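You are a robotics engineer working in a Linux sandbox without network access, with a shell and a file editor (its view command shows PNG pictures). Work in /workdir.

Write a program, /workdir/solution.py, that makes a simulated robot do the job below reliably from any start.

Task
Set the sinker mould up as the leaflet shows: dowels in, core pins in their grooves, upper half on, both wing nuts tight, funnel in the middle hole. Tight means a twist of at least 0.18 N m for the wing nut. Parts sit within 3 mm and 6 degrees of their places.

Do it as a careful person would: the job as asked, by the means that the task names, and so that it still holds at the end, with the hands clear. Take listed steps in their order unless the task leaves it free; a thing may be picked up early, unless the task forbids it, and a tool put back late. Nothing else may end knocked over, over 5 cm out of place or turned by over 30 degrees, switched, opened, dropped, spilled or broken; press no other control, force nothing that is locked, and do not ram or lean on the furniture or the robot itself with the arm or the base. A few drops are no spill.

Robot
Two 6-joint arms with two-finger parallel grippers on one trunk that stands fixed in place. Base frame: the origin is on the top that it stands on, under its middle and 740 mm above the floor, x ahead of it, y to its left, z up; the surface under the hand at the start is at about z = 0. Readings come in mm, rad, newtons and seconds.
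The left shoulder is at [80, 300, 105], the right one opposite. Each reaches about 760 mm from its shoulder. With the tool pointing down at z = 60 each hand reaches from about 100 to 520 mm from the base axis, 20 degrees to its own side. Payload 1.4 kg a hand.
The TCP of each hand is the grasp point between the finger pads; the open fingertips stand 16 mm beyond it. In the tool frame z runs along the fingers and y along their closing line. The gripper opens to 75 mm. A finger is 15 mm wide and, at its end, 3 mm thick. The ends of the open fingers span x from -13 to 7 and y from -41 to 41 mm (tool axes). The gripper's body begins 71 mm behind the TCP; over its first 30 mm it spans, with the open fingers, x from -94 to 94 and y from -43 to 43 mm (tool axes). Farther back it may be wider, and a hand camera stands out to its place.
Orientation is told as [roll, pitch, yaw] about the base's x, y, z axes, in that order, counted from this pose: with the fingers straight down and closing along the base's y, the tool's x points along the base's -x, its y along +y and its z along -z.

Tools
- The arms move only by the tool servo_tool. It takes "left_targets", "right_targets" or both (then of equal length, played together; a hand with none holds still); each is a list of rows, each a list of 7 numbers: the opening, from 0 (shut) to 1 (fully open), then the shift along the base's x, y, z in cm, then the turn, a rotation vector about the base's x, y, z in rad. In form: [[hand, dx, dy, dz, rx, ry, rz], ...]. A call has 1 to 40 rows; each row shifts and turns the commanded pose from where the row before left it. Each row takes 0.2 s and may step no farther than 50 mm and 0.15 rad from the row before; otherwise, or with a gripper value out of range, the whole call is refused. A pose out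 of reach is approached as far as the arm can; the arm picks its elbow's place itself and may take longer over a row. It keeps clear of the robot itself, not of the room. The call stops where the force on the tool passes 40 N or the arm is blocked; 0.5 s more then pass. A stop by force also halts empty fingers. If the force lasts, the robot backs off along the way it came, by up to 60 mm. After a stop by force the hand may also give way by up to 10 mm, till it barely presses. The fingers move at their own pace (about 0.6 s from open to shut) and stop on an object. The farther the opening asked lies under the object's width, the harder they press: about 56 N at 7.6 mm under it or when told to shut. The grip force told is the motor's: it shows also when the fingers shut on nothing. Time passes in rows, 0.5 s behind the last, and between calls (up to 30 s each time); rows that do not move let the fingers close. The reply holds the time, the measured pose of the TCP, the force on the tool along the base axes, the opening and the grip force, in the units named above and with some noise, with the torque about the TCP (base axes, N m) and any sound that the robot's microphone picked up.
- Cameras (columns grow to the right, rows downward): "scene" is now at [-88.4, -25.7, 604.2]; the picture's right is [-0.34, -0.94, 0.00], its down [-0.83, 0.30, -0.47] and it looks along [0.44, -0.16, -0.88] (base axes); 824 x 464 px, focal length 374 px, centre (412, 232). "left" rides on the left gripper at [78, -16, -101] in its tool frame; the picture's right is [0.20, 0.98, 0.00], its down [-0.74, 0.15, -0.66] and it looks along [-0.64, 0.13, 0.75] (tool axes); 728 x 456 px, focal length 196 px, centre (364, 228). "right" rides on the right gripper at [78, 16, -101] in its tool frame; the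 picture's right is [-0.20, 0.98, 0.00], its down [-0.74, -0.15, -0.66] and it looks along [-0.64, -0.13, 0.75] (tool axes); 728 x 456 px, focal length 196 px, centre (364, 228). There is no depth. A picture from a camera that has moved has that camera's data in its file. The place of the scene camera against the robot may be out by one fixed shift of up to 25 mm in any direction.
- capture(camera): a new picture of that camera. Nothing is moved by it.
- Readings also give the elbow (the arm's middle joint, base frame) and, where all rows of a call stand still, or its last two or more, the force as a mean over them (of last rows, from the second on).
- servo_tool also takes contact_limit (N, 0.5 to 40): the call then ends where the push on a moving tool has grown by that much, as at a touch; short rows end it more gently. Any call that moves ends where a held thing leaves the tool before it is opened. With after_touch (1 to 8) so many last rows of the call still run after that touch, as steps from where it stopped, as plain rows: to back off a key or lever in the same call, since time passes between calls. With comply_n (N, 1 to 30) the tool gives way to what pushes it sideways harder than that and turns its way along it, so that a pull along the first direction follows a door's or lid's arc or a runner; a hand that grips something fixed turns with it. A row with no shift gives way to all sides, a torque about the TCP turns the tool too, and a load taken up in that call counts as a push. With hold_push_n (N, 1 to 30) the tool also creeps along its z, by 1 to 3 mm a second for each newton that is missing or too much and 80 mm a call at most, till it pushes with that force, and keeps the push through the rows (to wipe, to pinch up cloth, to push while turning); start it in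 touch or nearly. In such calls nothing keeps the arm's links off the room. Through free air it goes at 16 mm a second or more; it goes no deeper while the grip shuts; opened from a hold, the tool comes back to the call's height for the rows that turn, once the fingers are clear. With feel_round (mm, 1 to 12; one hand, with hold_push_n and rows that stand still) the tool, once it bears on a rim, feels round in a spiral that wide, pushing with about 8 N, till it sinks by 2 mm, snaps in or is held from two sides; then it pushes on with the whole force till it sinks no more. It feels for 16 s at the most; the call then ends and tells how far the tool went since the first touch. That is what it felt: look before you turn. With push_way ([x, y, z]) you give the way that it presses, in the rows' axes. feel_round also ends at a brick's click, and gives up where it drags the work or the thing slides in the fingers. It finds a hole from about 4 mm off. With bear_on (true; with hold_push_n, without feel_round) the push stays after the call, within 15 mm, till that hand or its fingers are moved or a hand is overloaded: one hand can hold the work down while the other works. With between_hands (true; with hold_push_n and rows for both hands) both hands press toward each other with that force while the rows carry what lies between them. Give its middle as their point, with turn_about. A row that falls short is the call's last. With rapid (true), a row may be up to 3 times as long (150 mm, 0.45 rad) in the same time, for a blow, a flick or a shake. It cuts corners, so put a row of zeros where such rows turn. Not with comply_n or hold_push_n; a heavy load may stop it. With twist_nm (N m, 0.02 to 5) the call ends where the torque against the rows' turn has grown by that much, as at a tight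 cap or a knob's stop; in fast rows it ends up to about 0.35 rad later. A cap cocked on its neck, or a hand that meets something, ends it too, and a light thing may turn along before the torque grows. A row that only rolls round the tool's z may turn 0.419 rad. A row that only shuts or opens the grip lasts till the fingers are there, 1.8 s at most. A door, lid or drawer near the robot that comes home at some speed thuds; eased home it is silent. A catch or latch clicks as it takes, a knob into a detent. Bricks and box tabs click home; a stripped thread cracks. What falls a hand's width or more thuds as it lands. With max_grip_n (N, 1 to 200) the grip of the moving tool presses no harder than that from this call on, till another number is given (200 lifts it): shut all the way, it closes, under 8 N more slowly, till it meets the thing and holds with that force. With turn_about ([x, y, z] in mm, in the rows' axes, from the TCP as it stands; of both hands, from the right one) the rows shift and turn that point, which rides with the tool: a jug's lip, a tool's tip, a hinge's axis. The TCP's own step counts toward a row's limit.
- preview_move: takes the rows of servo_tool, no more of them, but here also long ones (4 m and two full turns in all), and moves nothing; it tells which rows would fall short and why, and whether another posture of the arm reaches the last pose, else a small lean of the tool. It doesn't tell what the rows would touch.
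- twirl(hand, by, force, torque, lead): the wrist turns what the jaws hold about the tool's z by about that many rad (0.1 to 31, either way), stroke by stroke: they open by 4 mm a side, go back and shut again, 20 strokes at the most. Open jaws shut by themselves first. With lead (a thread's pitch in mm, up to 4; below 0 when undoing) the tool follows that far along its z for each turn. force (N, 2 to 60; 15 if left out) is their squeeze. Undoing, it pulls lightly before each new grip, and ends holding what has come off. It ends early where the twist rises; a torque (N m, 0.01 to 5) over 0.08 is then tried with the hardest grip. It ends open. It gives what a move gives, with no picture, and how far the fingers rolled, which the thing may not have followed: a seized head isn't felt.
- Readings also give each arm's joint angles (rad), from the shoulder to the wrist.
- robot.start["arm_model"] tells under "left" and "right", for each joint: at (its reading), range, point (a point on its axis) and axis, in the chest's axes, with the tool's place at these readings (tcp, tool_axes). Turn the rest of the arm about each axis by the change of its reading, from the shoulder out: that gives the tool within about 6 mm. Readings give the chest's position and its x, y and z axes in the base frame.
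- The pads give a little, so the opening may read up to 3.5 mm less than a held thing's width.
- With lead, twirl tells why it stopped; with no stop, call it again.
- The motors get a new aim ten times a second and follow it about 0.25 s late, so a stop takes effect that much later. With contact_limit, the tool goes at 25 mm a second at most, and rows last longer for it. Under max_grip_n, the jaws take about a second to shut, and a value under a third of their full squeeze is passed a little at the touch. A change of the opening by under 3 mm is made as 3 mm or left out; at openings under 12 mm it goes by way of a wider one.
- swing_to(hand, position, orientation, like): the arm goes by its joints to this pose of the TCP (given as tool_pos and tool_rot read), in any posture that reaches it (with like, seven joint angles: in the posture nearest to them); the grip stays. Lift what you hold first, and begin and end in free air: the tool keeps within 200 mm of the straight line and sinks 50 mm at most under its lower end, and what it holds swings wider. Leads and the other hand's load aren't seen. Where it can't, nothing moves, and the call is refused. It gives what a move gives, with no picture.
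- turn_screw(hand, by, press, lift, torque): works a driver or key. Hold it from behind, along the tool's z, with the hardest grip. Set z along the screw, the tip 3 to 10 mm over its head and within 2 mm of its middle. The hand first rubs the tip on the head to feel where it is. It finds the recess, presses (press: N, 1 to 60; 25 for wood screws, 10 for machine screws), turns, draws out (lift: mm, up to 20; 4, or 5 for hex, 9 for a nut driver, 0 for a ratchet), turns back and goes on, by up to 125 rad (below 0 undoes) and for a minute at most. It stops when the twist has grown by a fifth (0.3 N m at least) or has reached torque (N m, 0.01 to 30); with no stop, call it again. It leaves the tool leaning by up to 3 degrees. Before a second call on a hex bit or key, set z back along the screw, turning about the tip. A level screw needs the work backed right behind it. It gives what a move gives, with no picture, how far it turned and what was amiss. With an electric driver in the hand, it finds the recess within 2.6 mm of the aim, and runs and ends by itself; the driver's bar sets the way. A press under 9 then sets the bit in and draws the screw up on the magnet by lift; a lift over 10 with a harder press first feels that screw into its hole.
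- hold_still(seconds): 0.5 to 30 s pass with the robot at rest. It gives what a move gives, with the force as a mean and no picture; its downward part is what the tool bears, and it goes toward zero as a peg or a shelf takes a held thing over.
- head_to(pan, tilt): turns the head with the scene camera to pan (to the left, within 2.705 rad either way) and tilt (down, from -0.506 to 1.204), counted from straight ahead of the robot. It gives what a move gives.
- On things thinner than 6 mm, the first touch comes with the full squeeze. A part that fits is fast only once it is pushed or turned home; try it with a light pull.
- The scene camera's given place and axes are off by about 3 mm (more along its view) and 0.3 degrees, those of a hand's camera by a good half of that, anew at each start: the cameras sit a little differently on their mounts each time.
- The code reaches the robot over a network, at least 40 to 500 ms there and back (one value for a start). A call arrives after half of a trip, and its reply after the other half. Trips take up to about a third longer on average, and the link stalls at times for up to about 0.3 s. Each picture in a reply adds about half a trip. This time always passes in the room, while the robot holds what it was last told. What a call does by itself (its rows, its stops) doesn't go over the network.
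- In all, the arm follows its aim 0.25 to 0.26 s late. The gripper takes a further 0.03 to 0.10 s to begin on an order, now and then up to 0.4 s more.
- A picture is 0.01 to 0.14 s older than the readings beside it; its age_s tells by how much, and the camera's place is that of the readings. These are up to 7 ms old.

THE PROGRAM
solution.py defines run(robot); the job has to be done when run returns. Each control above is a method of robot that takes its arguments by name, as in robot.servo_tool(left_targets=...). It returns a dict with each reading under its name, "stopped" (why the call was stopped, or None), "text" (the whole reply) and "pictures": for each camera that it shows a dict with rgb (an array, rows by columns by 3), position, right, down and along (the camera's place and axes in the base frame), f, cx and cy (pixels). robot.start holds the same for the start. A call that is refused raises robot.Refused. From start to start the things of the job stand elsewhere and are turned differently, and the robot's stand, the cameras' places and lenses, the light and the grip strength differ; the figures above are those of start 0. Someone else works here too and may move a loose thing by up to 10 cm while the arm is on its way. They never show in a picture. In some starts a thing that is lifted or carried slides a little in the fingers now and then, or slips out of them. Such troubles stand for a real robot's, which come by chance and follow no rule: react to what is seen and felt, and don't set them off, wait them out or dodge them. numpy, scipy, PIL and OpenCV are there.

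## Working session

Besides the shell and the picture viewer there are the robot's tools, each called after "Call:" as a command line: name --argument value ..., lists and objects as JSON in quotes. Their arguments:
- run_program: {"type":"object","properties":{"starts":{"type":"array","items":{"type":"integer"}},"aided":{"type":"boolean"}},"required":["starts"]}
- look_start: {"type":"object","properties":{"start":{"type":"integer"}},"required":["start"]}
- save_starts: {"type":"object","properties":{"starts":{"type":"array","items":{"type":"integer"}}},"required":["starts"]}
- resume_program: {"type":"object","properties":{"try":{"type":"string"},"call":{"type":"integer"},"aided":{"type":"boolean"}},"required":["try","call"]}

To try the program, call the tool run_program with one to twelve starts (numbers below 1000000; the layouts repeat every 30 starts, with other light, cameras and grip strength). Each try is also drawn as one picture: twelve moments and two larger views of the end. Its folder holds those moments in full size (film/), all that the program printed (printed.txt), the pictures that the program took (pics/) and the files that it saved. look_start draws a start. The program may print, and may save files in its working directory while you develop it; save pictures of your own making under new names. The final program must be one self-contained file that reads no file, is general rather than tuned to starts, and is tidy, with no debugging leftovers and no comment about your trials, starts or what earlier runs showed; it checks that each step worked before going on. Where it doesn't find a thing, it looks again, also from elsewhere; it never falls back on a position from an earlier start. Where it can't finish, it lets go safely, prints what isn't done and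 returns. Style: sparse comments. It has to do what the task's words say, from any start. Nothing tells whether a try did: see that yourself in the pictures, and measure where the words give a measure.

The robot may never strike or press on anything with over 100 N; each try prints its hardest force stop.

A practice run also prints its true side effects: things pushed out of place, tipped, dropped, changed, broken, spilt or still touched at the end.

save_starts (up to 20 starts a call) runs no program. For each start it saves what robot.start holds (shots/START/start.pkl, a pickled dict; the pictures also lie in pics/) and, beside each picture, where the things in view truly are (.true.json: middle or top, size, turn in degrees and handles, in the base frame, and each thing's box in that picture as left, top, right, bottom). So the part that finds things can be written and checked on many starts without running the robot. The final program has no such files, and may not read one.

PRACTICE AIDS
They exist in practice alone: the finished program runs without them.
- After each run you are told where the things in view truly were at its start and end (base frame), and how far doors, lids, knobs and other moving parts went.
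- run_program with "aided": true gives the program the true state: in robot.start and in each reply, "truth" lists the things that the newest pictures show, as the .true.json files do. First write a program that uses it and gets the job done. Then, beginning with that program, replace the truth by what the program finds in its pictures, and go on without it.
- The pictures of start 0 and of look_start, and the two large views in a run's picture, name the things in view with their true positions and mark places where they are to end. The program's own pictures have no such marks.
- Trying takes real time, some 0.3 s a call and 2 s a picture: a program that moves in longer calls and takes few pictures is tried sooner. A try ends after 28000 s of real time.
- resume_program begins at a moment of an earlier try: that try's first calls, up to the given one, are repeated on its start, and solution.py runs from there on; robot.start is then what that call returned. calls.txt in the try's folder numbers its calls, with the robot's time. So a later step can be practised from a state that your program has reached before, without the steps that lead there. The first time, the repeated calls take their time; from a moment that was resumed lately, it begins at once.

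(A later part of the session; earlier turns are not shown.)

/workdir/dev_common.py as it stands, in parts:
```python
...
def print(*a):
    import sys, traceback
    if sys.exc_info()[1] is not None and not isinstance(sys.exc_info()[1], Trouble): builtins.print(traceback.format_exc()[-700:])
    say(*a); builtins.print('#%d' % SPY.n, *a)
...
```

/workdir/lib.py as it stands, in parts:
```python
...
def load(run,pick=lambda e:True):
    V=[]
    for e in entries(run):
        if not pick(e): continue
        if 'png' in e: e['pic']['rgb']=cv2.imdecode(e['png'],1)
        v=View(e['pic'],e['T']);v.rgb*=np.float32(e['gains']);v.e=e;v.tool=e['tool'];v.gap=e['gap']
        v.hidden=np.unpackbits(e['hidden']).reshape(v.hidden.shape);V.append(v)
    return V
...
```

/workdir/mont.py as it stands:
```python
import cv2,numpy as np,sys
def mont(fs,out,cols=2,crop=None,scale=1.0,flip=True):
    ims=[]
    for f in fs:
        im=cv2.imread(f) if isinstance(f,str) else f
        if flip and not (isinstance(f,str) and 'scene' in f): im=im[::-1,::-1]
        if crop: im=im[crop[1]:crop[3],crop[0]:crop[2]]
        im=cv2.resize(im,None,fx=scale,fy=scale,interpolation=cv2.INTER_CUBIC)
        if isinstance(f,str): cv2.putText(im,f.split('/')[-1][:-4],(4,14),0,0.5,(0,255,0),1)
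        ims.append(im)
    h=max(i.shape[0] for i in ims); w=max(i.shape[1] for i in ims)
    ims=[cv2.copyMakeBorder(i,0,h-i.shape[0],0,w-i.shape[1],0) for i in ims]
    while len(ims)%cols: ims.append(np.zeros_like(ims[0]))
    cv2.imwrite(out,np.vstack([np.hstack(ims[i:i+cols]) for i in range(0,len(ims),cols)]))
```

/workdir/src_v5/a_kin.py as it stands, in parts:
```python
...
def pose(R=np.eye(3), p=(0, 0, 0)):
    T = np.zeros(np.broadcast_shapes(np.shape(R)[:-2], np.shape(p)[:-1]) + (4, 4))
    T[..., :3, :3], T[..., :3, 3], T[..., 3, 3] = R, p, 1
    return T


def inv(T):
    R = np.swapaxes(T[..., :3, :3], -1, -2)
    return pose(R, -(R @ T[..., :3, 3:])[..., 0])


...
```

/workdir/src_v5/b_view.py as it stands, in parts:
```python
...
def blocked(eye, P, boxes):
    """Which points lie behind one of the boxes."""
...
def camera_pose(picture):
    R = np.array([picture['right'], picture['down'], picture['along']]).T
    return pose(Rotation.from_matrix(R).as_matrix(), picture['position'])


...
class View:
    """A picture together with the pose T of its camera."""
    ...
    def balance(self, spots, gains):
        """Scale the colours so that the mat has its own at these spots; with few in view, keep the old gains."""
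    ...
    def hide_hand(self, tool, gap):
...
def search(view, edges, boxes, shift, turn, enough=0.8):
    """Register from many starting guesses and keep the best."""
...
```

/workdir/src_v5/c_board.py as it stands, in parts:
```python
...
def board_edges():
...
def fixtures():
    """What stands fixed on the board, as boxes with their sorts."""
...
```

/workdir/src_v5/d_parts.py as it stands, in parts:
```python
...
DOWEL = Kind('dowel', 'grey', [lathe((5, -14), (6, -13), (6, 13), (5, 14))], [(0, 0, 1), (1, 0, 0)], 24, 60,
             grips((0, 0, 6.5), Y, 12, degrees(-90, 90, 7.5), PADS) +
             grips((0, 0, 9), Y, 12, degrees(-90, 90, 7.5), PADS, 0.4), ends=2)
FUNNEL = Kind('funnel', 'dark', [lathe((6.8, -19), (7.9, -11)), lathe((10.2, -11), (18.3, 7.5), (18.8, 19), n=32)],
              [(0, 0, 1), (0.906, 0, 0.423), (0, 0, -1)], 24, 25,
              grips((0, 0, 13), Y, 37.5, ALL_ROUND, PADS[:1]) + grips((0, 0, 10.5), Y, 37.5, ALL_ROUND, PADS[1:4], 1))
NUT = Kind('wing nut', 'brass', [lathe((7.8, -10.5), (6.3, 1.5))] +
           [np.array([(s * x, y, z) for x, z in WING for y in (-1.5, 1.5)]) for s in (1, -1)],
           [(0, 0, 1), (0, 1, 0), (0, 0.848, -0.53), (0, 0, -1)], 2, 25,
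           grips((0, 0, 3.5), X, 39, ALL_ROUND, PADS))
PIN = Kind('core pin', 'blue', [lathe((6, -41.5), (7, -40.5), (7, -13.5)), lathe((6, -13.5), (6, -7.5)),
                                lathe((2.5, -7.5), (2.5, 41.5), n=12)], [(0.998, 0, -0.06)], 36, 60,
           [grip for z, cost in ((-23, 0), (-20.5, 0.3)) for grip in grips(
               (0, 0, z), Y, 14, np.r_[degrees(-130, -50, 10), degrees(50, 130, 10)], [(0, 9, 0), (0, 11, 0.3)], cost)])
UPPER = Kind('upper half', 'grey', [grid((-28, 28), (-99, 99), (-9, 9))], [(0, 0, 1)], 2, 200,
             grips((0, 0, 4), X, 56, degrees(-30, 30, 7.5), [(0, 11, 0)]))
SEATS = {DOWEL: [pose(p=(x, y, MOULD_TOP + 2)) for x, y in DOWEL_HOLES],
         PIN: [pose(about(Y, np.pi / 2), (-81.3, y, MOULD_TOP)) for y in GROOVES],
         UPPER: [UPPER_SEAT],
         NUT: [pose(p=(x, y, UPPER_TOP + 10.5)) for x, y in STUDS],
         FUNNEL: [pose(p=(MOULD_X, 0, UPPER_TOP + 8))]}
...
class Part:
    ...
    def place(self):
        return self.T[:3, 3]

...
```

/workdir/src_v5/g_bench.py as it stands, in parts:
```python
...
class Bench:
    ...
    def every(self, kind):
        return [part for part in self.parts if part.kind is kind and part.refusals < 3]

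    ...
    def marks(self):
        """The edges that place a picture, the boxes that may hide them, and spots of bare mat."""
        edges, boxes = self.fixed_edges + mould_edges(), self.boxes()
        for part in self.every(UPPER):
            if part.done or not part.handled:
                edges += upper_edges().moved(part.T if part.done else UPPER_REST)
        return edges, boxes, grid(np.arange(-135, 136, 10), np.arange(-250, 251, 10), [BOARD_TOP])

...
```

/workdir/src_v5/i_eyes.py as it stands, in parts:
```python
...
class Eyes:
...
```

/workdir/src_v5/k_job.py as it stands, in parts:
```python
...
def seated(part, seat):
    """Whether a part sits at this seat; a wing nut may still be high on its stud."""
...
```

```bash
cd /workdir; cat src/i_eyes.py src/e_find.py
```

```text
# ---------------------------------------------------------------- finding the parts and keeping track of them

FIRST_LOOKS = [(-40, 130, -0.6), (-60, 70, -1.7), (-60, 150, 0.6), (90, 130, 0), (60, 60, -0.9),
               (-40, -130, 0.6), (-60, -70, 1.7), (-60, -150, -0.6), (-130, -230, 0), (30, -260, 0), (110, -110, 0.6)]
MORE_LOOKS = [(x, y, turn) for x in (-170, -50, 70, 150) for y in (-340, -230, -120, 0, 120, 230, 340)
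              for turn in (-0.8, 0.8)]


class Lost(Trouble):
    pass


class Missed(Trouble):
    pass


class Gone(Trouble):
    pass


def differs(kind, A, B):
    turn = norm(rotvec(A @ kind.alike @ inv(B))).min()
    return norm((A - B)[:3, 3]) > 3 or turn > 0.3


class Eyes:
    def __init__(self, bench):
        self.bench = bench

    def glance(self, point, distance, heading=None, earlier=()):
        """A picture of the point by whichever hand is better placed, or None."""
        bench = self.bench
        for hand in sorted(bench.hands, key=lambda hand: norm(hand.foot() - point) - 80 * (not hand.parked)):
            T = bench.viewpoint(hand, point, distance, heading, earlier)
            if T is not None:
                try:
                    hand.opening = 1.0
                    bench.travel(hand, T)
                except Trouble:
                    continue
                return bench.look(hand)
        return None

    def candidates(self, kind, views):
        """Poses of parts of this kind that are not yet known, best first."""
        solids, relief, found = self.bench.backdrop(), self.bench.ground(), []
        cells = grid(np.arange(-270, 330, 3), np.arange(-450, 450, 3), [0])
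        unexplained = [masked(view, kind, solids) for view in views]
        for spot in hot_spots(unexplained, kind, relief, cells, len(SEATS[kind]) + 4):
            centre = spot + (relief.height(spot) + 12) * Z
            near = sorted((view for view in views if view.shows(centre)),
                          key=lambda view: norm(view.T[:3, 3] - centre) / view.f)[:3]
            if near and centre[2] < 110:
                found.append(locate([masked(view, kind, solids, centre) for view in near], kind, spot, relief))
        found = sorted((row for row in found if row[0] > 0.3), key=lambda row: -row[0])
        return [T for k, (_, T) in enumerate(found) if all(norm(T[:3, 3] - S[:3, 3]) > 11 for _, S in found[:k])]

    def clear_views(self, part, views):
        solids = self.bench.backdrop([part])
        return [masked(view, part.kind, solids, part.mark) for view in views]

    def place(self, part, spot, likely):
        """The score and pose that suit the part's views best. A pin in the closed mould can only slide lengthwise."""
        views = self.clear_views(part, part.views)
        if part.groove is None:
            return locate(views, part.kind, spot, self.bench.ground([part]), likely)
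        T = slid(views, part.groove)
        return agreement(views, PIN, T), shifted(part.groove, (T - part.groove)[0, 3] * X)

    def examine(self, part):
        """Look at a part closely from two sides and place it anew. False if it isn't there."""
        part.views, score, spot, likely = [], 0, part.mark, [part.T]
        for _ in range(3):
            view = self.glance(part.mark, 45, None, part.views)
            if view is None or not view.shows(part.mark):
                continue
            part.views.append(view)
            score, T = self.place(part, spot, likely)
            note('examine', part, score, T)
            if score > 0.4:
                spot = apply(T, part.kind.mark)
            if len(part.views) > 1 and not 0.3 < score < 0.68:
                break
        if len(part.views) < 2 or score < part.kind.sure:
            return False
        part.T = T
        return True

    def refresh(self, part, view):
        """Refine a part's pose with one more picture; it must still be there. No doubt is raised twice."""
        kind, views = part.kind, self.clear_views(part, part.views[-2:] + [view])
        T = fit(views, kind, part.T, (2, 2, 0.5, 0.02, 0.02, 0.1))
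        last = agreement(views[-1:], kind, T)
        note('refresh', part, last, T)
        grazing = unit(view.T[:3, 3] - part.place)[2] < 0.4
        if last < (0.12 if grazing else 0.3) or norm(T[:3, 3] - part.place) > 4:
            if part.doubted is not None and not differs(kind, part.doubted, part.T):
                return
            part.doubted = part.T
            raise Lost('the %s is not where it was' % kind.name)
        part.T = T
        if last < 0.7 and not grazing:
            score, other = locate(views, kind, part.mark, self.bench.ground([part]))
            if score > agreement(views, kind, T) + 0.08 and differs(kind, T, other):
                part.T = other
                raise Lost('the %s does not lie as it seemed to' % kind.name)

    def apparent(self, part, view):
        """How far the part seems shifted in this picture, as far as that may be believed."""
        T = fit(self.clear_views(part, [view]), part.kind, part.T, (1.5, 1.5, 1.5, 0.01, 0.01, 0.01))
        doubt = max(view.doubt, 1.2 * (part.kind is NUT))
        return (T[:3, 3] - part.place) * doubt ** 2 / (doubt ** 2 + 0.4)

    def confirm(self, part, views):
        """Whether the views show the part just where it was last seen; a covered pin, well in its groove."""
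        views = self.clear_views(part, views)
        T = slid(views, part.T) if part.kind is PIN else fit(views, part.kind, part.T, NEAR)
        note('confirm', part, agreement(views, part.kind, T), T, (T[:3, 3] - part.place).round(1))
        off = (T - part.T)[:3, 3] * (1, 1, 0.6) if part.groove is None else (T - part.groove)[:3, 3] * (0.6, 0.3, 0.2)
        return agreement(views, part.kind, T) > part.kind.sure and norm(off) < 1.2

    def find_again(self, part):
        self.bench.parts.remove(part)
        if not self.search(part.kind, part.place):
            raise Gone('the %s cannot be found' % part.kind.name)
        self.bench.parts[-1].handled = part.handled

    def adopt(self, kind, views):
        """Add what the views show of the missing parts of a kind, where a close look bears it out."""
        bench = self.bench
        for T in self.candidates(kind, views)[:len(SEATS[kind]) + 2]:
            if len(bench.every(kind)) < len(SEATS[kind]):
                bench.parts.append(Part(kind, T))
                if not self.examine(bench.parts[-1]):
                    bench.parts.pop()
        return len(bench.every(kind)) == len(SEATS[kind])

    def search(self, kind, near=vec(0, -200, 0)):
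        """Look round from well above, first near the given place, till all parts of the kind are known."""
        looks = sorted(MORE_LOOKS, key=lambda look: norm(vec(*look[:2]) - near[:2]))
        looks = [(*near[:2], -0.8), (*near[:2], 0.8)] + looks[::2] + looks[1::2]
        self.bench.clearance = 42
        for k in range(0, len(looks), 3):
            views = [self.glance(vec(x, y, 0), 125, heading) for x, y, heading in looks[k:k + 3]]
            found = self.adopt(kind, [view for view in views if view is not None] + [self.bench.overview()])
            if found:
                break
        self.bench.clearance = CLEARANCE
        return found

    def survey(self):
        bench = self.bench
        bench.find_leaflet(bench.overview())
        for hand in bench.hands:
            pictures = [bench.robot.capture(camera=hand.side)['pictures'][hand.side] for _ in range(2)]
            hand.find_mount([(picture, hand.gap) for picture in pictures])
        bench.parts = [Part(kind, T) for kind, poses in STORED.items() for T in poses]
        views = [self.glance(vec(x, y, 0), 125, heading) for x, y, heading in FIRST_LOOKS]
        bench.find_feet()
        views = [view for view in views if view is not None] + [bench.overview()]
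        for kind in (FUNNEL, NUT, DOWEL):
            if not self.adopt(kind, views):
                self.search(kind)


# ---------------------------------------------------------------- seeing the loose parts

def ramp(x, zero, one):
    return np.clip((x - zero) / (one - zero), 0, 1)


def likeness(view, kind):
    """How much each pixel has the kind's colour, from 0 to 1."""
    if kind not in view.maps:
        r, g, b = np.moveaxis(view.rgb + 6, -1, 0)
        warm, level = np.log(r / b), (r + g + b) / 3
        on_metal = np.zeros_like(view.hidden)
        view.fill(on_metal, grid((MOULD_X - 26, MOULD_X + 26), (-97, 97), (MOULD_TOP, UPPER_TOP)))
        if kind is NUT:
            like = ramp(np.log(g / b) + 0.3 * on_metal, 0.5, 0.8)
            glare = ramp(np.maximum(g, view.picture['rgb'][..., 1]), 225, 245) * (1 - on_metal)
            for shine in [ramp(g, 190, 215)] + [glare] * 8:
                like = np.maximum(like, shine * cv2.dilate(like, np.ones((5, 5), np.uint8)))
        elif kind is PIN:
            like = ramp((b - g) / np.maximum(cv2.dilate(b - g, np.ones((7, 7), np.uint8)), 45), 0.2, 0.8)
        elif kind is FUNNEL:
            like = np.maximum(ramp(warm, 0.5, 0.2) * ramp(level + 28 * on_metal, 125, 95), ramp(r, 60, 40))
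        else:
            like = ramp(warm, 0.48, 0.16) * ramp(level, 35, 55)
            like = ramp(like, np.minimum(cv2.blur(like, (55, 55)), 0.4), 1)
        view.maps[kind] = like.astype(np.float32)
    return view.maps[kind]


def coloured(kind, T):
    """The pieces of a part that show its colour. A dowel's lower sides only mirror what is round it."""
    if kind is DOWEL:
        if abs(T[2, 2]) > 0.7:
            return [apply(T, lathe((5.3, 14 * np.sign(T[2, 2]))))]
        return [apply(T, lathe((4.5, -13.7), (4.5, 13.7))) + 2 * Z]
    if kind is FUNNEL and UPPER_TOP < T[2, 3] < UPPER_TOP + 12:
        return [np.maximum(apply(T, kind.pieces[1]), (-np.inf, -np.inf, UPPER_TOP))]
    return [apply(T, piece) for piece in kind.pieces[:1 if kind is PIN else None]]


def outline(view, pieces):
    """The edges of the silhouette of convex pieces."""
    rows, hulls = [], []
    for P in pieces:
        uv = view.project(P)
        corner = cv2.convexHull(uv.astype(np.float32), returnPoints=False)[:, 0]
        a, b = P[corner], P[np.roll(corner, -1)]
        ends = np.cumsum(norm(b - a))
        s = np.arange(0.5, ends[-1], max(1.3, ends[-1] / 120))
        k = np.searchsorted(ends, s)
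        tangent = unit(b - a)[k]
        point = b[k] - (ends[k] - s)[:, None] * tangent
        outward = unit(np.cross(tangent, point - view.T[:3, 3]))
        outward *= np.sign(np.sum(outward * (point - P.mean(0)), 1))[:, None]
        rows.append(np.c_[point, tangent, outward, np.zeros((len(s), 6))])
        hulls.append((uv[corner], unit(uv[np.roll(corner, -1)] - uv[corner])[:, ::-1] * (1, -1)))
    for i, own in enumerate(rows):
        uv = view.project(own[:, :3] + 0.8 * own[:, 6:9])
        covered = [np.all(np.sum((uv[:, None] - a) * n, -1) < 0, 1) for j, (a, n) in enumerate(hulls) if j != i]
        rows[i] = own[~np.any(covered, 0)] if covered else own
    return Edges(np.vstack(rows))


def in_front(points, eye, centre):
    """The part of a convex solid that lies no deeper in the view than a small thing at the centre."""
    depth = (points - centre) @ unit(centre - eye) - 5
    a, b = np.nonzero((depth[:, None] < 0) & (depth > 0))
    cuts = points[a] + (points[b] - points[a]) * (depth[a] / (depth[a] - depth[b]))[:, None]
    return np.vstack([points[depth < 0], cuts])


def masked(view, kind, solids, centre=None):
    """A copy of the view that leaves out what has the kind's colour too, or stands in front of the centre."""
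    out = copy.copy(view)
    out.hidden = np.zeros_like(view.hidden)
    probes = None if centre is None else centre + kind.radius * 0.5 * vec(X, -X, Y, -Y, 0 * Z)
    for points, colour, solid in solids:
        if colour in kind.mistaken:
            view.fill(out.hidden, points)
        elif solid and probes is not None and blocked(view.T[:3, 3], probes, [solid]).any():
            view.fill(out.hidden, in_front(points, view.T[:3, 3], centre))
        elif colour == 'bright' and kind is FUNNEL:
            view.fill(out.hidden, points, 0)
    out.hidden = cv2.dilate(out.hidden, np.ones((4, 4), np.uint8)) | view.hidden
    return out


def overlap(view, kind, pieces):
    """Pixel counts (right colour in the silhouette, seen in it, stray round it, unseen) and where the colour pulls."""
    uvs = [view.project(P) for P in pieces]
    pad = int(5 * view.f / max(apply(inv(view.T), pieces[0][0])[2], 40)) + 2
    low = np.clip(np.vstack(uvs).min(0) - pad, 0, view.size).astype(int)
    high = np.clip(np.vstack(uvs).max(0) + pad + 1, 0, view.size).astype(int)
    if np.any(high <= low):
        return np.zeros(4), np.zeros(2)
    window = np.s_[low[1]:high[1], low[0]:high[0]]
    tells = view.hidden[window] == 0
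    inside = np.zeros(tells.shape, np.uint8)
    for uv in uvs:
        cv2.fillConvexPoly(inside, cv2.convexHull(np.round((uv - low) * 16).astype(np.int32)), 1, shift=4)
    near = cv2.dilate(inside, np.ones((2 * pad + 1, 2 * pad + 1), np.uint8))
    whole = inside.sum()
    like, inside = likeness(view, kind)[window] * near * tells, (inside * tells).astype(np.float32)
    hit, a, b = np.sum(like * inside), cv2.moments(inside), cv2.moments(like)
    pull = vec(b['m10'], b['m01']) / max(b['m00'], 1) - vec(a['m10'], a['m01']) / max(a['m00'], 1)
    return vec(hit, a['m00'], b['m00'] - hit, whole - a['m00']), pull * (min(a['m00'], b['m00']) > 4)


def markings(kind, T):
    """Edges on a part that has to be told from the mould, whose colour it shares; else None."""
    if kind is UPPER:
        return upper_edges().moved(T)
    if kind is DOWEL and abs(T[2, 2]) > 0.9 and T[2, 3] > MOULD_TOP - 3:
        return ellipse((0, 0, 14 * np.sign(T[2, 2])), 4.4, 4.4, BRIGHT, 32).moved(T)
    return None


def matches(view, kind, T, reach):
    """The part's edges that should show in the view, and those found there."""
    edges = markings(kind, T)
    if edges is not None:
        view, middle = view.whole, edges.point.mean(0)
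        edges = view.visible(edges)
        if kind is UPPER:
            return edges, view.match(edges, reach)
        face = np.median(sample(view.rgb, view.project(middle + lathe((1.2, 0), (2.5, 0), n=8))), axis=0)
        unlike = cv2.transform(cv2.absdiff(view.rgb, (*map(float, face), 0)), np.full((1, 3), 1 / 3))
        return edges, view.match(edges, reach, 0.2, 1 / (1 + (unlike / 10) ** 2))
    edges = outline(view, coloured(kind, T))
    if kind is FUNNEL:
        edges.rows[:, 9:12] = DULL
        if unit(apply(inv(T), view.T[:3, 3]) - 19 * Z)[2] > 0.3:
            edges += ellipse((0, 0, 19), 16.3, 16.3, DARK, 90).moved(T)
        edges = view.whole.visible(edges)
        return edges, view.whole.match(edges, reach, 4)
    edges = view.visible(edges)
    return edges, view.match(edges, reach, 0.2, likeness(view, kind))


def edge_share(views, kind, T):
    fitting = seen = 0
    for view in views:
        edges, found = matches(view, kind, T, 1.5)
        fitting, seen = fitting + np.sum(abs(view.misfit(*found, T[:3, 3])[0]) < 1), seen + len(edges.rows)
    return fitting / (seen + 5)


def coverage(views, kind, T):
    """How well the silhouette of a part at T covers the patches of its colour, from 0 to 1."""
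    patches = [(kind, coloured(kind, T))] + [(NUT, [apply(T, PIN.pieces[1])])] * (kind is PIN)
    hit, area, stray, unseen = np.sum([overlap(view, *patch)[0] for view in views for patch in patches], 0)
    return hit / (area + stray + 0.15 * unseen + 8)


def agreement(views, kind, T):
    """How well a part at T explains the views, from 0 to 1."""
    if markings(kind, T) is not None:
        return edge_share(views, kind, T)
    if kind is FUNNEL:
        return (coverage(views, kind, T) + edge_share(views, kind, T)) / 2
    return coverage(views, kind, T)


def centred(views, kind, T, rise):
    """T shifted so that the silhouettes sit on the coloured patches; rise is how free its height is."""
    pieces, rows, wanted = coloured(kind, T), [np.diag([0.05, 0.05, 1 / rise])], [np.zeros(3)]
    for view in views:
        pull = overlap(view, kind, pieces)[1]
        if pull.any():
            middle = pieces[0].mean(0)
            rows.append((view.project(middle + np.eye(3)) - view.project(middle)).T)
            wanted.append(pull)
    return shifted(T, np.linalg.lstsq(np.vstack(rows), np.concatenate(wanted), rcond=None)[0])


def fit(views, kind, T, sigma, axes=np.eye(3), reaches=(4, 2.5, 1.5)):
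    """Refine a pose by edges. sigma says how far it may go in shift and turn, along the given axes."""
    start, both = T, np.kron(np.eye(2), axes)
    info = both @ np.diag(np.array(sigma, float) ** -2) @ both.T
    for reach in reaches:
        found = [matches(view, kind, T, reach)[1] for view in views]
        anchor = inv(T)
        for scale in (2.0, 1.2, 0.8):
            parts = [view.misfit(apply(T @ anchor, P), n, uv, T[:3, 3]) for view, (P, n, uv) in zip(views, found)]
            r, J = (np.concatenate(column) for column in zip(*parts))
            T = nudged(T, robust_step(r, J, max(scale * reach, 1.8), info, gap_to(start, T), 1.5)[0])
    return T


RESTING, ROLLING = (20, 20, 0.15, 0.003, 0.003, 1), (20, 20, 0.15, 0.2, 0.003, 1)
FREE, NEAR, THREADED = (20, 20, 10, 1, 1, 1), (4, 4, 3, 0.05, 0.05, 0.2), (0.3, 0.3, 2, 0.01, 0.01, 0.15)


def slid(views, T):
    """The best pose for a pin that may have slid out of its groove from T."""
    return max((fit(views, PIN, shifted(T, -out * X), NEAR) for out in range(0, 25, 3)),
               key=lambda S: agreement(views, PIN, S))


def grounded(kind, T, relief):
    """T raised or lowered till the part touches what is under it."""
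    P = apply(T, kind.points * (0.9, 0.9, 1))
    return shifted(T, Z * np.max(relief.height(P) - apply(T, kind.points)[:, 2]))


def locate(views, kind, spot, relief, likely=(), again=2):
    """The best pose for a part whose colour shows near the spot, and its agreement with the views."""
    levels = np.unique(relief.height(spot + lathe((0, 0), (min(0.6 * kind.radius, 14), 0), n=8)).round())
    tries = [(shifted(pose(about(Z, yaw)) @ rest, level * Z), RESTING) for level in levels[:3]
             for rest in kind.rests for yaw in circle(1 if kind.round and abs(rest[2, 2]) > 0.99 else 18)]
    if kind is NUT:
        tries += [(pose(about(Z, a) @ about(X, b) @ about(Z, c), (levels[0] + 10) * Z), FREE)
                  for a, b, c in grid(circle(12), degrees(30, 150, 30), degrees(-30, 30, 30))]
    ranked = []
    for T, sigma in tries:
        T = centred(views, kind, shifted(T, (spot - apply(T, kind.mark)) * (1, 1, 0)), sigma[2] / 10)
        score = (coverage if kind is FUNNEL else agreement)(views, kind, T)
        ranked.append((score + 0.05 * (sigma is RESTING), T, sigma))
    results = [(0, None)]
    for _, T, sigma in sorted(ranked, key=lambda row: -row[0])[:6]:
        T = centred(views, kind, T, sigma[2] / 10)
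        if kind is NUT and sigma is RESTING and abs(T[2, 2]) < 0.1:
            T = fit(views, kind, T, ROLLING, np.c_[T[:3, 2], np.cross(Z, T[:3, 2]), Z])
        else:
            T = fit(views, kind, T, sigma)
        loose = [(fit(views, kind, T, FREE, reaches=(3, 2, 1.5)), 0.03 if kind is NUT else 0.06)]
        for T, doubt in [(T, 0.02 * (sigma is FREE))] + loose * (kind is not DOWEL and len(views) > 1):
            doubt += 0.03 * max(abs(grounded(kind, T, relief)[2, 3] - T[2, 3]) - 2, 0)
            results.append((agreement(views, kind, T) - doubt, T))
    held = [T for T in homes(kind) if norm((apply(T, kind.mark) - spot)[:2]) < 14 + 80 * (kind is UPPER)]
    for T in sorted(held, key=lambda T: -agreement(views, kind, T))[:3]:
        T = fit(views, kind, T, THREADED if kind is NUT else NEAR)
        results.append((agreement(views, kind, T) + 0.05, T))
    for T in likely:
        T = fit(views, kind, T, NEAR)
        results.append((agreement(views, kind, T) - 0.05, T))
    score, T = max(results, key=lambda row: row[0])
    if again and score > 0.15 and norm((apply(T, kind.mark) - spot)[:2]) > 7:
        results.append(locate(views, kind, apply(T, kind.mark), relief, (), again - 1))
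    return max(results, key=lambda row: row[0])


def hot_spots(views, kind, relief, cells, count=6):
    """Places where several views show a patch of the kind's colour and size."""
    sizes = {DOWEL: ((28, 5), (8, 7)), NUT: ((9, 10),), FUNNEL: ((18, 15), (32, 15)),
             PIN: ((8, 8),), UPPER: ((18, 30),)}
    ground, best = relief.height(cells), np.zeros(len(cells))
    for height, radius in sizes[kind]:
        P, total, weight = cells + np.outer(ground + height, Z), 0, 0
        for view in views:
            like, scale = likeness(view, kind) * (view.hidden == 0), view.f / norm(P - view.T[:3, 3])
            uv, size = view.project(P).reshape(-1, 100, 2), radius * np.percentile(scale, 97)
            inner, outer = (sample(cv2.GaussianBlur(like, (0, 0), k * size), uv).ravel() for k in (0.5, 2))
            w = view.shows(P) * scale ** 2
            total, weight = total + w * (inner - outer), weight + w
        best = np.maximum(best, total / (weight + 0.2))
    spots = []
    while len(spots) < count and best.max() > 0.12:
        spots.append(cells[best.argmax()])
        best[norm(cells - spots[-1]) < kind.radius] = 0
    return spots
```

```bash
cd /workdir; cat lib.py; cat t_385.py; cat runs/062_start406/printed.txt; ls runs/062_start406/pics | grep png | tail -60 | tr '\n' ' '; cat src/g_bench.py
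```

```text
import glob,pickle
for f in sorted(glob.glob('/workdir/src/[a-y]_*.py')): exec(compile(open(f).read(),f,'exec'))
np.set_printoptions(precision=2,suppress=True,linewidth=170)
DEG=vec(1,1,1,57.3,57.3,57.3)
from mont import mont
def views(run,tag=None):
    out=[]
    for e in pickle.load(open(f'/workdir/runs/{run}/log.pkl','rb')):
        if tag is not None and not e['tag'].startswith(tag): continue
        v=View(e["pic"],e["T"]);v.rgb*=np.float32(e.get("gains",1));v.e=e;v.tool=e['tool'];v.gap=e['gap']
        if e['tool'] is not None: v.hide_hand(e['tool'],e['gap'])
        out.append(v)
    return out
def ortho(v,T,half,res=.1,grid=5,gamma=.8):
    a,b=np.meshgrid(np.arange(-half[0],half[0],res),np.arange(half[1],-half[1],-res))
    im=sample(v.e['pic']['rgb'].astype('f4'),v.project(apply(T,np.stack([a,b,a*0],-1))))
    im=(255*np.clip(im[:,:,::-1]/255,0,1)**gamma).astype(np.uint8).copy()
    for t in np.arange(-200,200,grid):
        for u in np.arange(-200,200,grid): cv2.circle(im,(int((t+half[0])/res),int((half[1]-u)/res)),1 if t and u else 2,(0,255,0),-1)
    return im
def zoom(v,P,r=40,k=5,marks=(),gamma=.8):
    c=np.round(v.project(vec(*P))).astype(int)
    M=np.array([[k,0,(r-c[0])*k+(k-1)/2],[0,k,(r-c[1])*k+(k-1)/2]],float)
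    im=cv2.warpAffine((255*(v.e['pic']['rgb'][:,:,::-1]/255.)**gamma).astype(np.uint8),M,(2*r*k,2*r*k),flags=cv2.INTER_CUBIC)
    for i,m in enumerate(marks):
        for u in v.project(m): cv2.circle(im,tuple(np.clip(np.round((M@[*u,1])*16),-1e6,1e6).astype(int)),14,[(0,255,0),(255,0,255),(255,255,0)][i%3],-1,cv2.LINE_AA,4)
    return im[::-1,::-1].copy() if v.tool is not None else im
def entries(run):
    with open(f'/workdir/runs/{run}/log.pkl','rb') as f:
        while True:
            try: e=pickle.load(f)
            except EOFError: return
            yield from (e if isinstance(e,list) else [e])
def load(run,pick=lambda e:True):
    V=[]
    for e in entries(run):
        if not pick(e): continue
        if 'png' in e: e['pic']['rgb']=cv2.imdecode(e['png'],1)
        v=View(e['pic'],e['T']);v.rgb*=np.float32(e['gains']);v.e=e;v.tool=e['tool'];v.gap=e['gap']
        v.hidden=np.unpackbits(e['hidden']).reshape(v.hidden.shape);V.append(v)
    return V
def crop(v,P,mm=32,size=150,image=None,marks=()):
    c=v.project(vec(*P)); d=apply(inv(v.T),vec(*P))[2]; k=size/(2*mm*v.f/d)
    M=np.array([[k,0,size/2-c[0]*k],[0,k,size/2-c[1]*k]])
    im=cv2.warpAffine(np.clip(v.rgb[:,:,::-1]*1.2 if image is None else image,0,255).astype('u1'),M,(size,size),flags=cv2.INTER_CUBIC)
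    if im.ndim==2: im=cv2.cvtColor(im,cv2.COLOR_GRAY2BGR)
    for i,m in enumerate(marks):
        for u in v.project(m): cv2.circle(im,tuple(np.clip(np.round((M@[*u,1])*16),-1e6,1e6).astype(int)),8,[(0,255,0),(255,0,255),(255,255,0)][i%3],-1,cv2.LINE_AA,4)
    return im[::-1,::-1].copy() if v.tool is not None else im
from lib import *
import json
d='runs/051_start385/pics/'
base=pose(p=(-340,-50,0))
class B(Bench):
    def __init__(s):
        s.parts,s.leaflet,s.hands,s.base=[],None,[],base
        s.fixed_edges, s.fixed_boxes = board_edges(), [solid for solid, _ in fixtures()]
b=B()
for kind in (DOWEL,PIN,UPPER,NUT,FUNNEL):
    for T in SEATS[kind]:
        p=Part(kind,T);p.done=p.handled=True;b.parts.append(p)
def get(n):
    f=glob.glob(d+'%03d_*.json'%n)[0]
    pic=json.load(open(f));pic['rgb']=cv2.imread(f[:-4]+'png')[:,:,::-1].copy()
    v=View(pic,base@camera_pose(pic))
    e,bx,mat=b.marks()
    g,s,_=search(v,e,bx,18,0.05)
    v.balance(mat[~blocked(v.T[:3,3],mat,bx)],np.ones(3))
    side=1 if 'left' in f else -1
    cam=pose(np.c_[(0.2*side,0.98,0),(-0.74,0.15*side,-0.66),(-0.64,0.13*side,0.75)],(78,-16*side,-101))
    v.hide_hand(v.T@inv(pose(Rotation.from_matrix(cam[:3,:3]).as_matrix(),cam[:3,3])),75)
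    print(n,g,s,v.T[:3,3])
    return v
V={n:get(n) for n in (338,340,884,886,888,890,892)}
eyes=Eyes(b)
if __name__=='__main__':
  for ns in ((890,892),(888,890),(338,340)):
    for p in b.every(PIN):
        vs=eyes.clear_views(p,[V[n] for n in ns])
        T=fit(vs,PIN,p.T,NEAR)
        print(ns,p.place,'fit',(T-p.T)[:3,3].round(1),'%.2f'%agreement(vs,PIN,T),'|',' '.join('%.2f'%agreement(vs,PIN,shifted(p.T,-o*X)) for o in range(0,10)))
Setback: the right hand was stopped: stopped in row 6 (right hand): the held thing left the tool; the commanded pose is now the measured one.
The mould is set up.
630_right.png 640_right.png 644_right.png 646_right.png 648_right.png 656_right.png 662_right.png 664_right.png 666_right.png 668_right.png 678_right.png 683_left.png 685_left.png 688_left.png 694_left.png 696_left.png 698_left.png 700_left.png 709_left.png 714_left.png 725_left.png 727_left.png 732_left.png 735_left.png 737_left.png 739_left.png 760_left.png 767_left.png 773_left.png 779_left.png 785_left.png 792_left.png 798_left.png 804_left.png 811_left.png 817_left.png 838_left.png 860_left.png 869_left.png 871_left.png 874_right.png 880_right.png 882_right.png 884_right.png 887_right.png 896_right.png 905_right.png 916_right.png 921_right.png 944_right.png 948_right.png 950_right.png 952_right.png 959_right.png 961_right.png 963_right.png 965_right.png 970_right.png 981_right.png 990_right.png 

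# ---------------------------------------------------------------- the bench: what stands where, and moving about it

CLEARANCE, BARE_COLUMN, RAISED = 14, 42, (-0.07, 1.73, 1.18, 1.57)
FOOT, FOOT_TOP = grid((-41, 41), (-109, 109), (0, 1)), 57


class Bench:
    def __init__(self, robot):
        self.robot, self.parts, self.leaflet = robot, [], None
        self.fixed_edges, self.fixed_boxes = board_edges(), [solid for solid, _ in fixtures()]
        self.gains, self.clearance = np.ones(3), CLEARANCE
        self.base = self.find_board()
        self.hands = [Hand(robot, side, self.base) for side in ('right', 'left')]

    # ---- the board and the leaflet, from the head

    def find_board(self):
        """The robot's base frame as seen from the board."""
        for aim in (None, (0, 1.0), (-0.4, 0.9), (0.4, 0.9)):
            if aim:
                self.robot.head_to(pan=aim[0], tilt=aim[1])
            picture = self.robot.capture(camera='scene')['pictures']['scene']
            view = View(picture, camera_pose(picture))
            cells = grid(np.arange(-100, 800, 4), np.arange(-700, 700, 4), [BOARD_TOP])
            colour = sample(view.rgb, view.project(cells).reshape(225, -1, 2)) + 1
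            r, g, b = np.moveaxis(colour, -1, 0)
            red = (r * b > 1.12 * g * g) & (r > 1.4 * g) & view.shows(cells).reshape(225, -1)
            _, labels, stats, _ = cv2.connectedComponentsWithStats(cv2.morphologyEx(
                red.astype(np.uint8), cv2.MORPH_OPEN, np.ones((3, 3), np.uint8)))
            if len(stats) < 2:
                continue
            patch = cells[labels.ravel() == 1 + stats[1:, cv2.CC_STAT_AREA].argmax(), :2]
            centre, _, angle = cv2.minAreaRect(patch.astype(np.float32))
            guess = inv(pose(about(Z, wrap(np.radians(angle), np.pi / 2)), (*centre, 0)))
            view.T = guess @ view.T
            good, seen, _ = search(view, self.fixed_edges + mould_edges(), self.fixed_boxes, 15, 0.015, 0.96)
            if good > max(300, 0.6 * seen):
                found = view.T @ inv(camera_pose(picture))
                yaw = np.arctan2(found[1, 0], found[0, 0])
                middle = apply(inv(found), (0, 0, 0))
                self.head_fix = found
                return inv(pose(about(Z, -yaw), (middle[0], middle[1], 0)))
        raise Trouble('the casting board is not in sight')

    def find_feet(self):
        """Place the robot anew by its hands, whose readings are truer than the head's."""
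        offsets = [np.array([(T - self.base @ hand.chain.fk(q))[:3, 3] for q, T, _ in hand.sightings])
                   for hand in self.hands if len(hand.sightings) > 2]
        if offsets:
            shift = np.average([d.mean(0) for d in offsets], 0, [1 / (d.var(0).sum() + 2) for d in offsets]) * (1, 1, 0)
            self.base = shifted(self.base, shift)
            for hand in self.hands:
                hand.base, hand.errors[:3] = self.base, hand.errors[:3] - shift

    def overview(self):
        picture = self.robot.capture(camera='scene')['pictures']['scene']
        view = View(picture, self.head_fix @ camera_pose(picture))
        for hand in self.hands:
            for piece in hand.outline():
                view.fill(view.hidden, piece)
        edges, boxes, mat = self.marks()
        register(view, edges, boxes, (3, 0.005), (3, 2, 1.5))
        self.gains = view.balance(mat[~blocked(view.T[:3, 3], mat, boxes)], self.gains)
        return view

    def find_leaflet(self, view):
        """Fit the sheet's lower edge and corners: pale inside, table outside."""
        r, g, b = np.moveaxis(view.rgb, -1, 0)
        pale = ((b > 0.72 * r) & (g > 110)).astype(np.float32)
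        across = np.linspace(-200, 200, 15)
        inside = [(3, y, 5) for y in across] + [(0.72 * z, s * 205, z) for s in (1, -1) for z in (8, 20, 32, 44)]
        outside = [(-6, y, 0) for y in across] + [(0.72 * z, s * 217, z) for s in (1, -1) for z in (8, 20, 32, 44)]
        tries = grid(np.arange(150, 330, 3), np.arange(-250, 251, 5), degrees(-10, 10, 1))
        T, score = pose(about(Z, tries[:, 2]), tries * (1, 1, 0)), 0
        for points, sign in ((inside, 1), (outside, -1)):
            for point in points:
                u, v = np.clip(view.project(apply(T, point)), 0, view.size - 1).astype(int).T
                score = score + sign * pale[v, u] / len(points)
        best = tries[score > score.max() - 0.02].mean(0)
        self.leaflet = pose(about(Z, best[2]), best * (1, 1, 0)) if score.max() > 0.4 else None

    # ---- the model of the bench

    def every(self, kind):
        return [part for part in self.parts if part.kind is kind and part.refusals < 3]

    def boxes(self, without=()):
        boxes = list(self.fixed_boxes)
        for part in self.parts:
            if part not in without and part.T is not None:
                low, high = part.kind.points.min(0), part.kind.points.max(0)
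                boxes.append(box(*np.c_[low, high].ravel(), part.T))
        return boxes

    def marks(self):
        """The edges that place a picture, the boxes that may hide them, and spots of bare mat."""
        edges, boxes = self.fixed_edges + mould_edges(), self.boxes()
        for part in self.every(UPPER):
            if part.done or not part.handled:
                edges += upper_edges().moved(part.T if part.done else UPPER_REST)
        return edges, boxes, grid(np.arange(-135, 136, 10), np.arange(-250, 251, 10), [BOARD_TOP])

    def solids(self, without=(), column=70):
        """Everything known as convex pieces: its points, its colour and, if it can hide a part, its box."""
        solids = [(corners(solid), *(('grey', None) if sort == 'stud' else (sort, solid)))
                  for solid, sort in fixtures()]
        solids += [(lathe((2.5, STUD_TOP - 1), (2.5, STUD_TOP)) + (x, y, 0), 'brass', None) for x, y in STUDS]
        for part in self.parts:
            if part not in without and part.T is not None:
                for k, piece in enumerate(part.kind.pieces):
                    colour = ('blue', 'brass', 'grey')[k] if part.kind is PIN else part.kind.colour
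                    bounds = box(*np.c_[piece.min(0), piece.max(0)].ravel(), part.T)
                    solids.append((apply(part.T, piece), colour, bounds))
        for hand in self.hands:
            foot = hand.foot() * (1, 1, 0)
            solids += [(foot + shape, 'dark', None) for shape in (lathe((column, 0), (column, 178)), FOOT * (1, 1, 2))]
        return solids + [(apply(self.base, lathe((r, 0), (r, z))), 'dark', None) for r, z in ((65, 60), (45, 400))]

    def ground(self, without=()):
        """What a part may rest on."""
        return Relief([points for points, _, _ in self.solids(without, BARE_COLUMN)], self.leaflet)

    def relief(self, without=(), column=70):
        """What a hand has to keep clear of."""
        feet = [hand.foot() * (1, 1, 0) + FOOT * (1, 1, FOOT_TOP) for hand in self.hands]
        return Relief([points for points, _, _ in self.solids(without, column)] + feet, self.leaflet)

    def backdrop(self, without=()):
        sheet = [(0.73 * z + x, y, z) for x in (-3, 60) for y in (-215, 215) for z in (0, 255)]
        faces = [(apply(part.T, grid((-26, 26), (-70, 70), [9])), 'bright', None)
                 for part in self.every(UPPER) if part.done]
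        behind = [] if self.leaflet is None else [(apply(self.leaflet, sheet), 'grey', None)]
        return behind + self.solids(without) + faces

    # ---- free moves

    def route(self, hand, goal, relief, cloud, clearance):
        """Joint readings that lead to the goal with room to spare, or None."""
        start = hand.q
        ends = hand.rough_pose(np.array([start, goal]))
        radii = (2, 7, 16)
        end_room = relief.headroom(ends, cloud, radii)[:, None] - 1.5

        def free(path):
            q = np.vstack([np.linspace(a, b, int(np.abs(b - a).max() / 0.02) + 2)
                           for a, b in zip([start] + path, path)])
            T = hand.rough_pose(q)
            away = norm(T[:, None, :3, 3] - ends[:, :3, 3]) + 100 * norm(T[:, None, :3, 0] - ends[:, :3, 0])
            need = np.where(away < 4 * vec(*radii)[:, None, None], end_room + 0.1 * away,
                            np.maximum(end_room + 0.3 * away, 3))
            return np.all(relief.headroom(T, cloud, radii) > np.minimum(need.min(-1), clearance))

        def raised(q, T, height):
            for lean in (0, 0.15, 0.3, 0.5, 0.8):
                inward = unit((hand.foot() - T[:3, 3]) * (1, 1, 0))
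                over = hand.rough(nudged(T, np.r_[height * Z, lean * np.cross(Z, inward)]))
                if hand.chain.margin(over) > 0.03 and np.abs(over - q).max() < 1.3:
                    return over
            return q - (0, height / 350, 0, 0, 0, 0)

        def paths():
            yield [goal]
            for top in (60, 90, 115, 140, 170, 210):
                yield [raised(q, T, top - T[2, 3]) for q, T in zip((start, goal), ends) if T[2, 3] < top] + [goal]
            chance = np.random.default_rng(0)
            for k in range(400):
                top, aside = chance.uniform(40, 200), chance.normal(0, 25 * (k % 2), (2, 3)) * (1, 1, 0)
                beside = shifted(backed(ends, 50 * (k % 3 == 0)), aside)
                a, b = (raised(q, T, max(top - T[2, 3], 0)) for q, T in zip((start, goal), beside))
                between = a + (b - a) * chance.uniform(0, 1, 6) + chance.normal((0, -0.3, 0, 0, 0, 0), 0.25)
                if hand.chain.margin(between) > 0.05:
                    yield [a, between, b, goal]

        found = filter(free, paths())
        first = next(found, None)
        if first and any(cramped(self.hands, T) for T in ends):
            tries = itertools.chain([first], itertools.islice(found, 15))
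            return next((path for path in tries if hand.clears(path, hand.opening)), first)
        return first

    def travel(self, hand, T, without=(), load=()):
        """Take the hand to T through free air, after putting the other one out of the way."""
        other = self.hands[hand is self.hands[0]]
        if not other.parked:
            self.park(other)
        self.move(hand, hand.solve(T), without, load)
        hand.parked = False

    def move(self, hand, goal, without=(), load=()):
        cloud, relief = np.vstack([hand_cloud(max(hand.gap, 75 * hand.opening)), *load]), self.relief(without)

        def go(q, clearance):
            path = self.route(hand, q, relief, cloud, clearance)
            if path and not hand.follow([hand.q] + path):
                raise Trouble('the %s hand was stopped: %s' % (hand.side, hand.reply['stopped']))
            return path

        for clearance in (self.clearance, 8, 8, 8):
            if go(goal, clearance):
                if np.abs(hand.q - goal).max() < 0.1:
                    return
                say('#%d' % SPY.n, 'SHORT', hand.side, (hand.q - goal).round(2))
                # The arm halts short of the robot's own body, so it starts anew from a raised posture.
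                if not go(np.r_[hand.q[0], RAISED, hand.q[5]], 8):
                    self.edge_away(hand, relief, cloud)
            elif clearance == 8 and not self.edge_away(hand, relief, cloud):
                break
        raise NoWay('no free way for the %s hand' % hand.side)

    def edge_away(self, hand, relief, cloud):
        """Take a short step out of a tight spot. False if no step gains room."""
        steps = 25 * unit(grid((0, -1, 1), (0, -1, 1), (0, 1)))
        P = apply(hand.T, cloud) + np.multiply.outer((0.3, 0.6, 1), steps)[:, :, None]
        near, touching = ((relief.height(P, r) + r / 2 - P[..., 2]).clip(0, 10).sum(-1) for r in (16, 2))
        possible = (touching.max(0) <= touching[0, 0]) & (hand.margin(shifted(hand.T, steps)) > 0)
        k = np.where(possible, near.sum(0) + 5 * touching.sum(0), np.inf).argmin()
        return k > 0 and hand.straight(shifted(hand.T, steps[k]))

    def park(self, hand):
        foot = hand.chain.point[0]
        side = np.sign(foot[1])
        spot = foot * (1, 1, 0) + about(Z, side * 1.0) @ (280, 0, 160)
        self.move(hand, hand.chain.ik(hand_pose(spot, side * 1.0, -0.3)))
        hand.parked = True

    def viewpoint(self, hand, point, distance, heading=None, earlier=()):
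        """A free tool pose with the point in plain view, or None. Without a heading: aslant, unlike earlier views."""
        tries = grid(circle(24), degrees(-45, 15, 15), (-15, 15, 50), (distance, distance + 20, distance + 45))
        T = hand_pose(point, tries[:, 0], tries[:, 1]) @ pose(p=-np.c_[tries[:, 2], 0 * tries[:, 0], tries[:, 3]])
        q, eye = hand.rough(T), apply(T, hand.mount[:3, 3])
        cost = abs(tries[:, 1]) + (tries[:, 3] - distance) / 60
        if heading is None:
            way = unit(eye - point)
            cost += 0.2 * np.abs(q - hand.q).max(1) + 3 * abs(np.arcsin(way[:, 2]) - 1.03)
            for view in earlier:
                cost += 3 * ramp(np.arccos(np.minimum(way @ unit(view.T[:3, 3] - point), 1)), 0.95, 0)
        else:
            cost += abs(tries[:, 1]) + abs(wrap(tries[:, 0] - heading)) - tries[:, 2] / 100
        others = [solid for solid in self.boxes() if np.any(abs(apply(inv(solid[0]), point)) > solid[1])]
        cost += 3 * blocked(point + 3 * Z, eye, others)
        ok = (hand.chain.margin(q) > 0.08) & (self.relief().headroom(T, hand_cloud(75), [16])[0] > self.clearance - 2)
        return T[np.where(ok, cost, np.inf).argmin()] if ok.any() else None

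    def look(self, hand, cover=(), loaded=False):
        return hand.look(self.marks(), cover, loaded)
```

```bash
cd /workdir; ls runs/062_start406/pics | grep png | sort -n | awk -F_ '$1>860' | tr '\n' ' '; ls runs/062_start406; cat shots/16/*scene*.true.json | head -c 600
cat > t_406.py <<'E'
from lib import *
import json,sys
d='runs/062_start406/pics/'
base=pose(p=(-340,0,0))
class B(Bench):
    def __init__(s):
        s.parts,s.leaflet,s.hands,s.base=[],None,[],base
        s.fixed_edges, s.fixed_boxes = board_edges(), [solid for solid, _ in fixtures()]
b=B()
for kind in (DOWEL,PIN,UPPER,NUT,FUNNEL):
    for T in SEATS[kind]:
        p=Part(kind,T);p.done=p.handled=True;b.parts.append(p)
def get(n,gap=75):
    f=glob.glob(d+'%03d_*.json'%n)[0]
    pic=json.load(open(f));pic['rgb']=cv2.imread(f[:-4]+'png')[:,:,::-1].copy()
    v=View(pic,base@camera_pose(pic))
    e,bx,mat=b.marks()
    g,s,_=search(v,e,bx,18,0.05)
    v.balance(mat[~blocked(v.T[:3,3],mat,bx)],np.ones(3))
    side=1 if 'left' in f else -1
    cam=pose(np.c_[(0.2*side,0.98,0),(-0.74,0.15*side,-0.66),(-0.64,0.13*side,0.75)],(78,-16*side,-101))
    v.tool=v.T@inv(pose(Rotation.from_matrix(cam[:3,:3]).as_matrix(),cam[:3,3]))
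    v.hide_hand(v.tool,gap)
    print(n,g,s,v.T[:3,3],'tool',v.tool[:3,3])
    return v
eyes=Eyes(b)
fun=b.every(FUNNEL)[0]
if __name__=='__main__':
  for ns in ((948,950),(1034,1036),(1119,1121),(1196,1198),(1360,1362)):
    fun.views=[get(n) for n in ns]
    s,T=eyes.place(fun,fun.mark,[fun.T])
    print(ns,'%.2f'%s,(T-fun.T)[:3,3],T[:3,2].round(3),seated(Part(FUNNEL,T),fun.T))
E
python3 t_406.py
```

```text
869_left.png 871_left.png 874_right.png 880_right.png 882_right.png 884_right.png 887_right.png 896_right.png 905_right.png 916_right.png 921_right.png 944_right.png 948_right.png 950_right.png 952_right.png 959_right.png 961_right.png 963_right.png 965_right.png 970_right.png 981_right.png 990_right.png 1029_right.png 1034_right.png 1036_right.png 1038_right.png 1044_right.png 1046_right.png 1048_right.png 1050_right.png 1055_right.png 1066_right.png 1071_right.png 1115_right.png 1119_right.png 1121_right.png 1123_right.png 1129_right.png 1131_right.png 1133_right.png 1135_right.png 1140_right.png 1145_right.png 1156_right.png 1192_right.png 1196_right.png 1198_right.png 1200_right.png 1206_right.png 1208_right.png 1210_right.png 1212_right.png 1221_right.png 1226_right.png 1237_right.png 1356_right.png 1360_right.png 1362_right.png 1364_right.png 1366_right.png calls.txt
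film
film.png
pics
printed.txt
solution.py
948 445 540 [-123.41  -72.87  234.84] tool [-69.91 -12.81 134.49]
950 419 599 [-96.77  92.79 228.35] tool [-72.48  16.19 127.93]
(948, 950) 0.85 [-1.58 -0.28  1.59] [ 0.04 -0.01  1.  ] True
1034 444 542 [-122.72  -76.77  235.84] tool [-69.52 -15.86 135.84]
1036 417 580 [-94.75  89.03 227.78] tool [-70.31  12.91 127.03]
(1034, 1036) 0.81 [-0.73 -0.5   1.65] [ 0.03 -0.01  1.  ] True
1119 438 543 [-122.88  -77.56  234.71] tool [-69.18 -16.33 135.17]
1121 417 581 [-92.64  88.95 228.37] tool [-69.32  13.11 127.15]
(1119, 1121) 0.82 [-1.21 -0.88  1.55] [ 0.03 -0.01  1.  ] True
1196 448 547 [-125.01  -77.3   235.94] tool [-71.47 -16.53 136.03]
1198 409 578 [-92.22  88.01 228.96] tool [-67.91  11.67 128.35]
(1196, 1198) 0.84 [-1.14 -1.11  1.55] [ 0.04 -0.01  1.  ] True
1360 453 552 [-122.41  -79.13  235.38] tool [-69.25 -18.63 135.11]
1362 416 581 [-92.62  89.39 229.06] tool [-69.4   13.1  128.15]
(1360, 1362) 0.81 [-1.08 -0.51  1.61] [ 0.03 -0.01  1.  ] Truecat: 'shots/16/*scene*.true.json': No such file or directory
```

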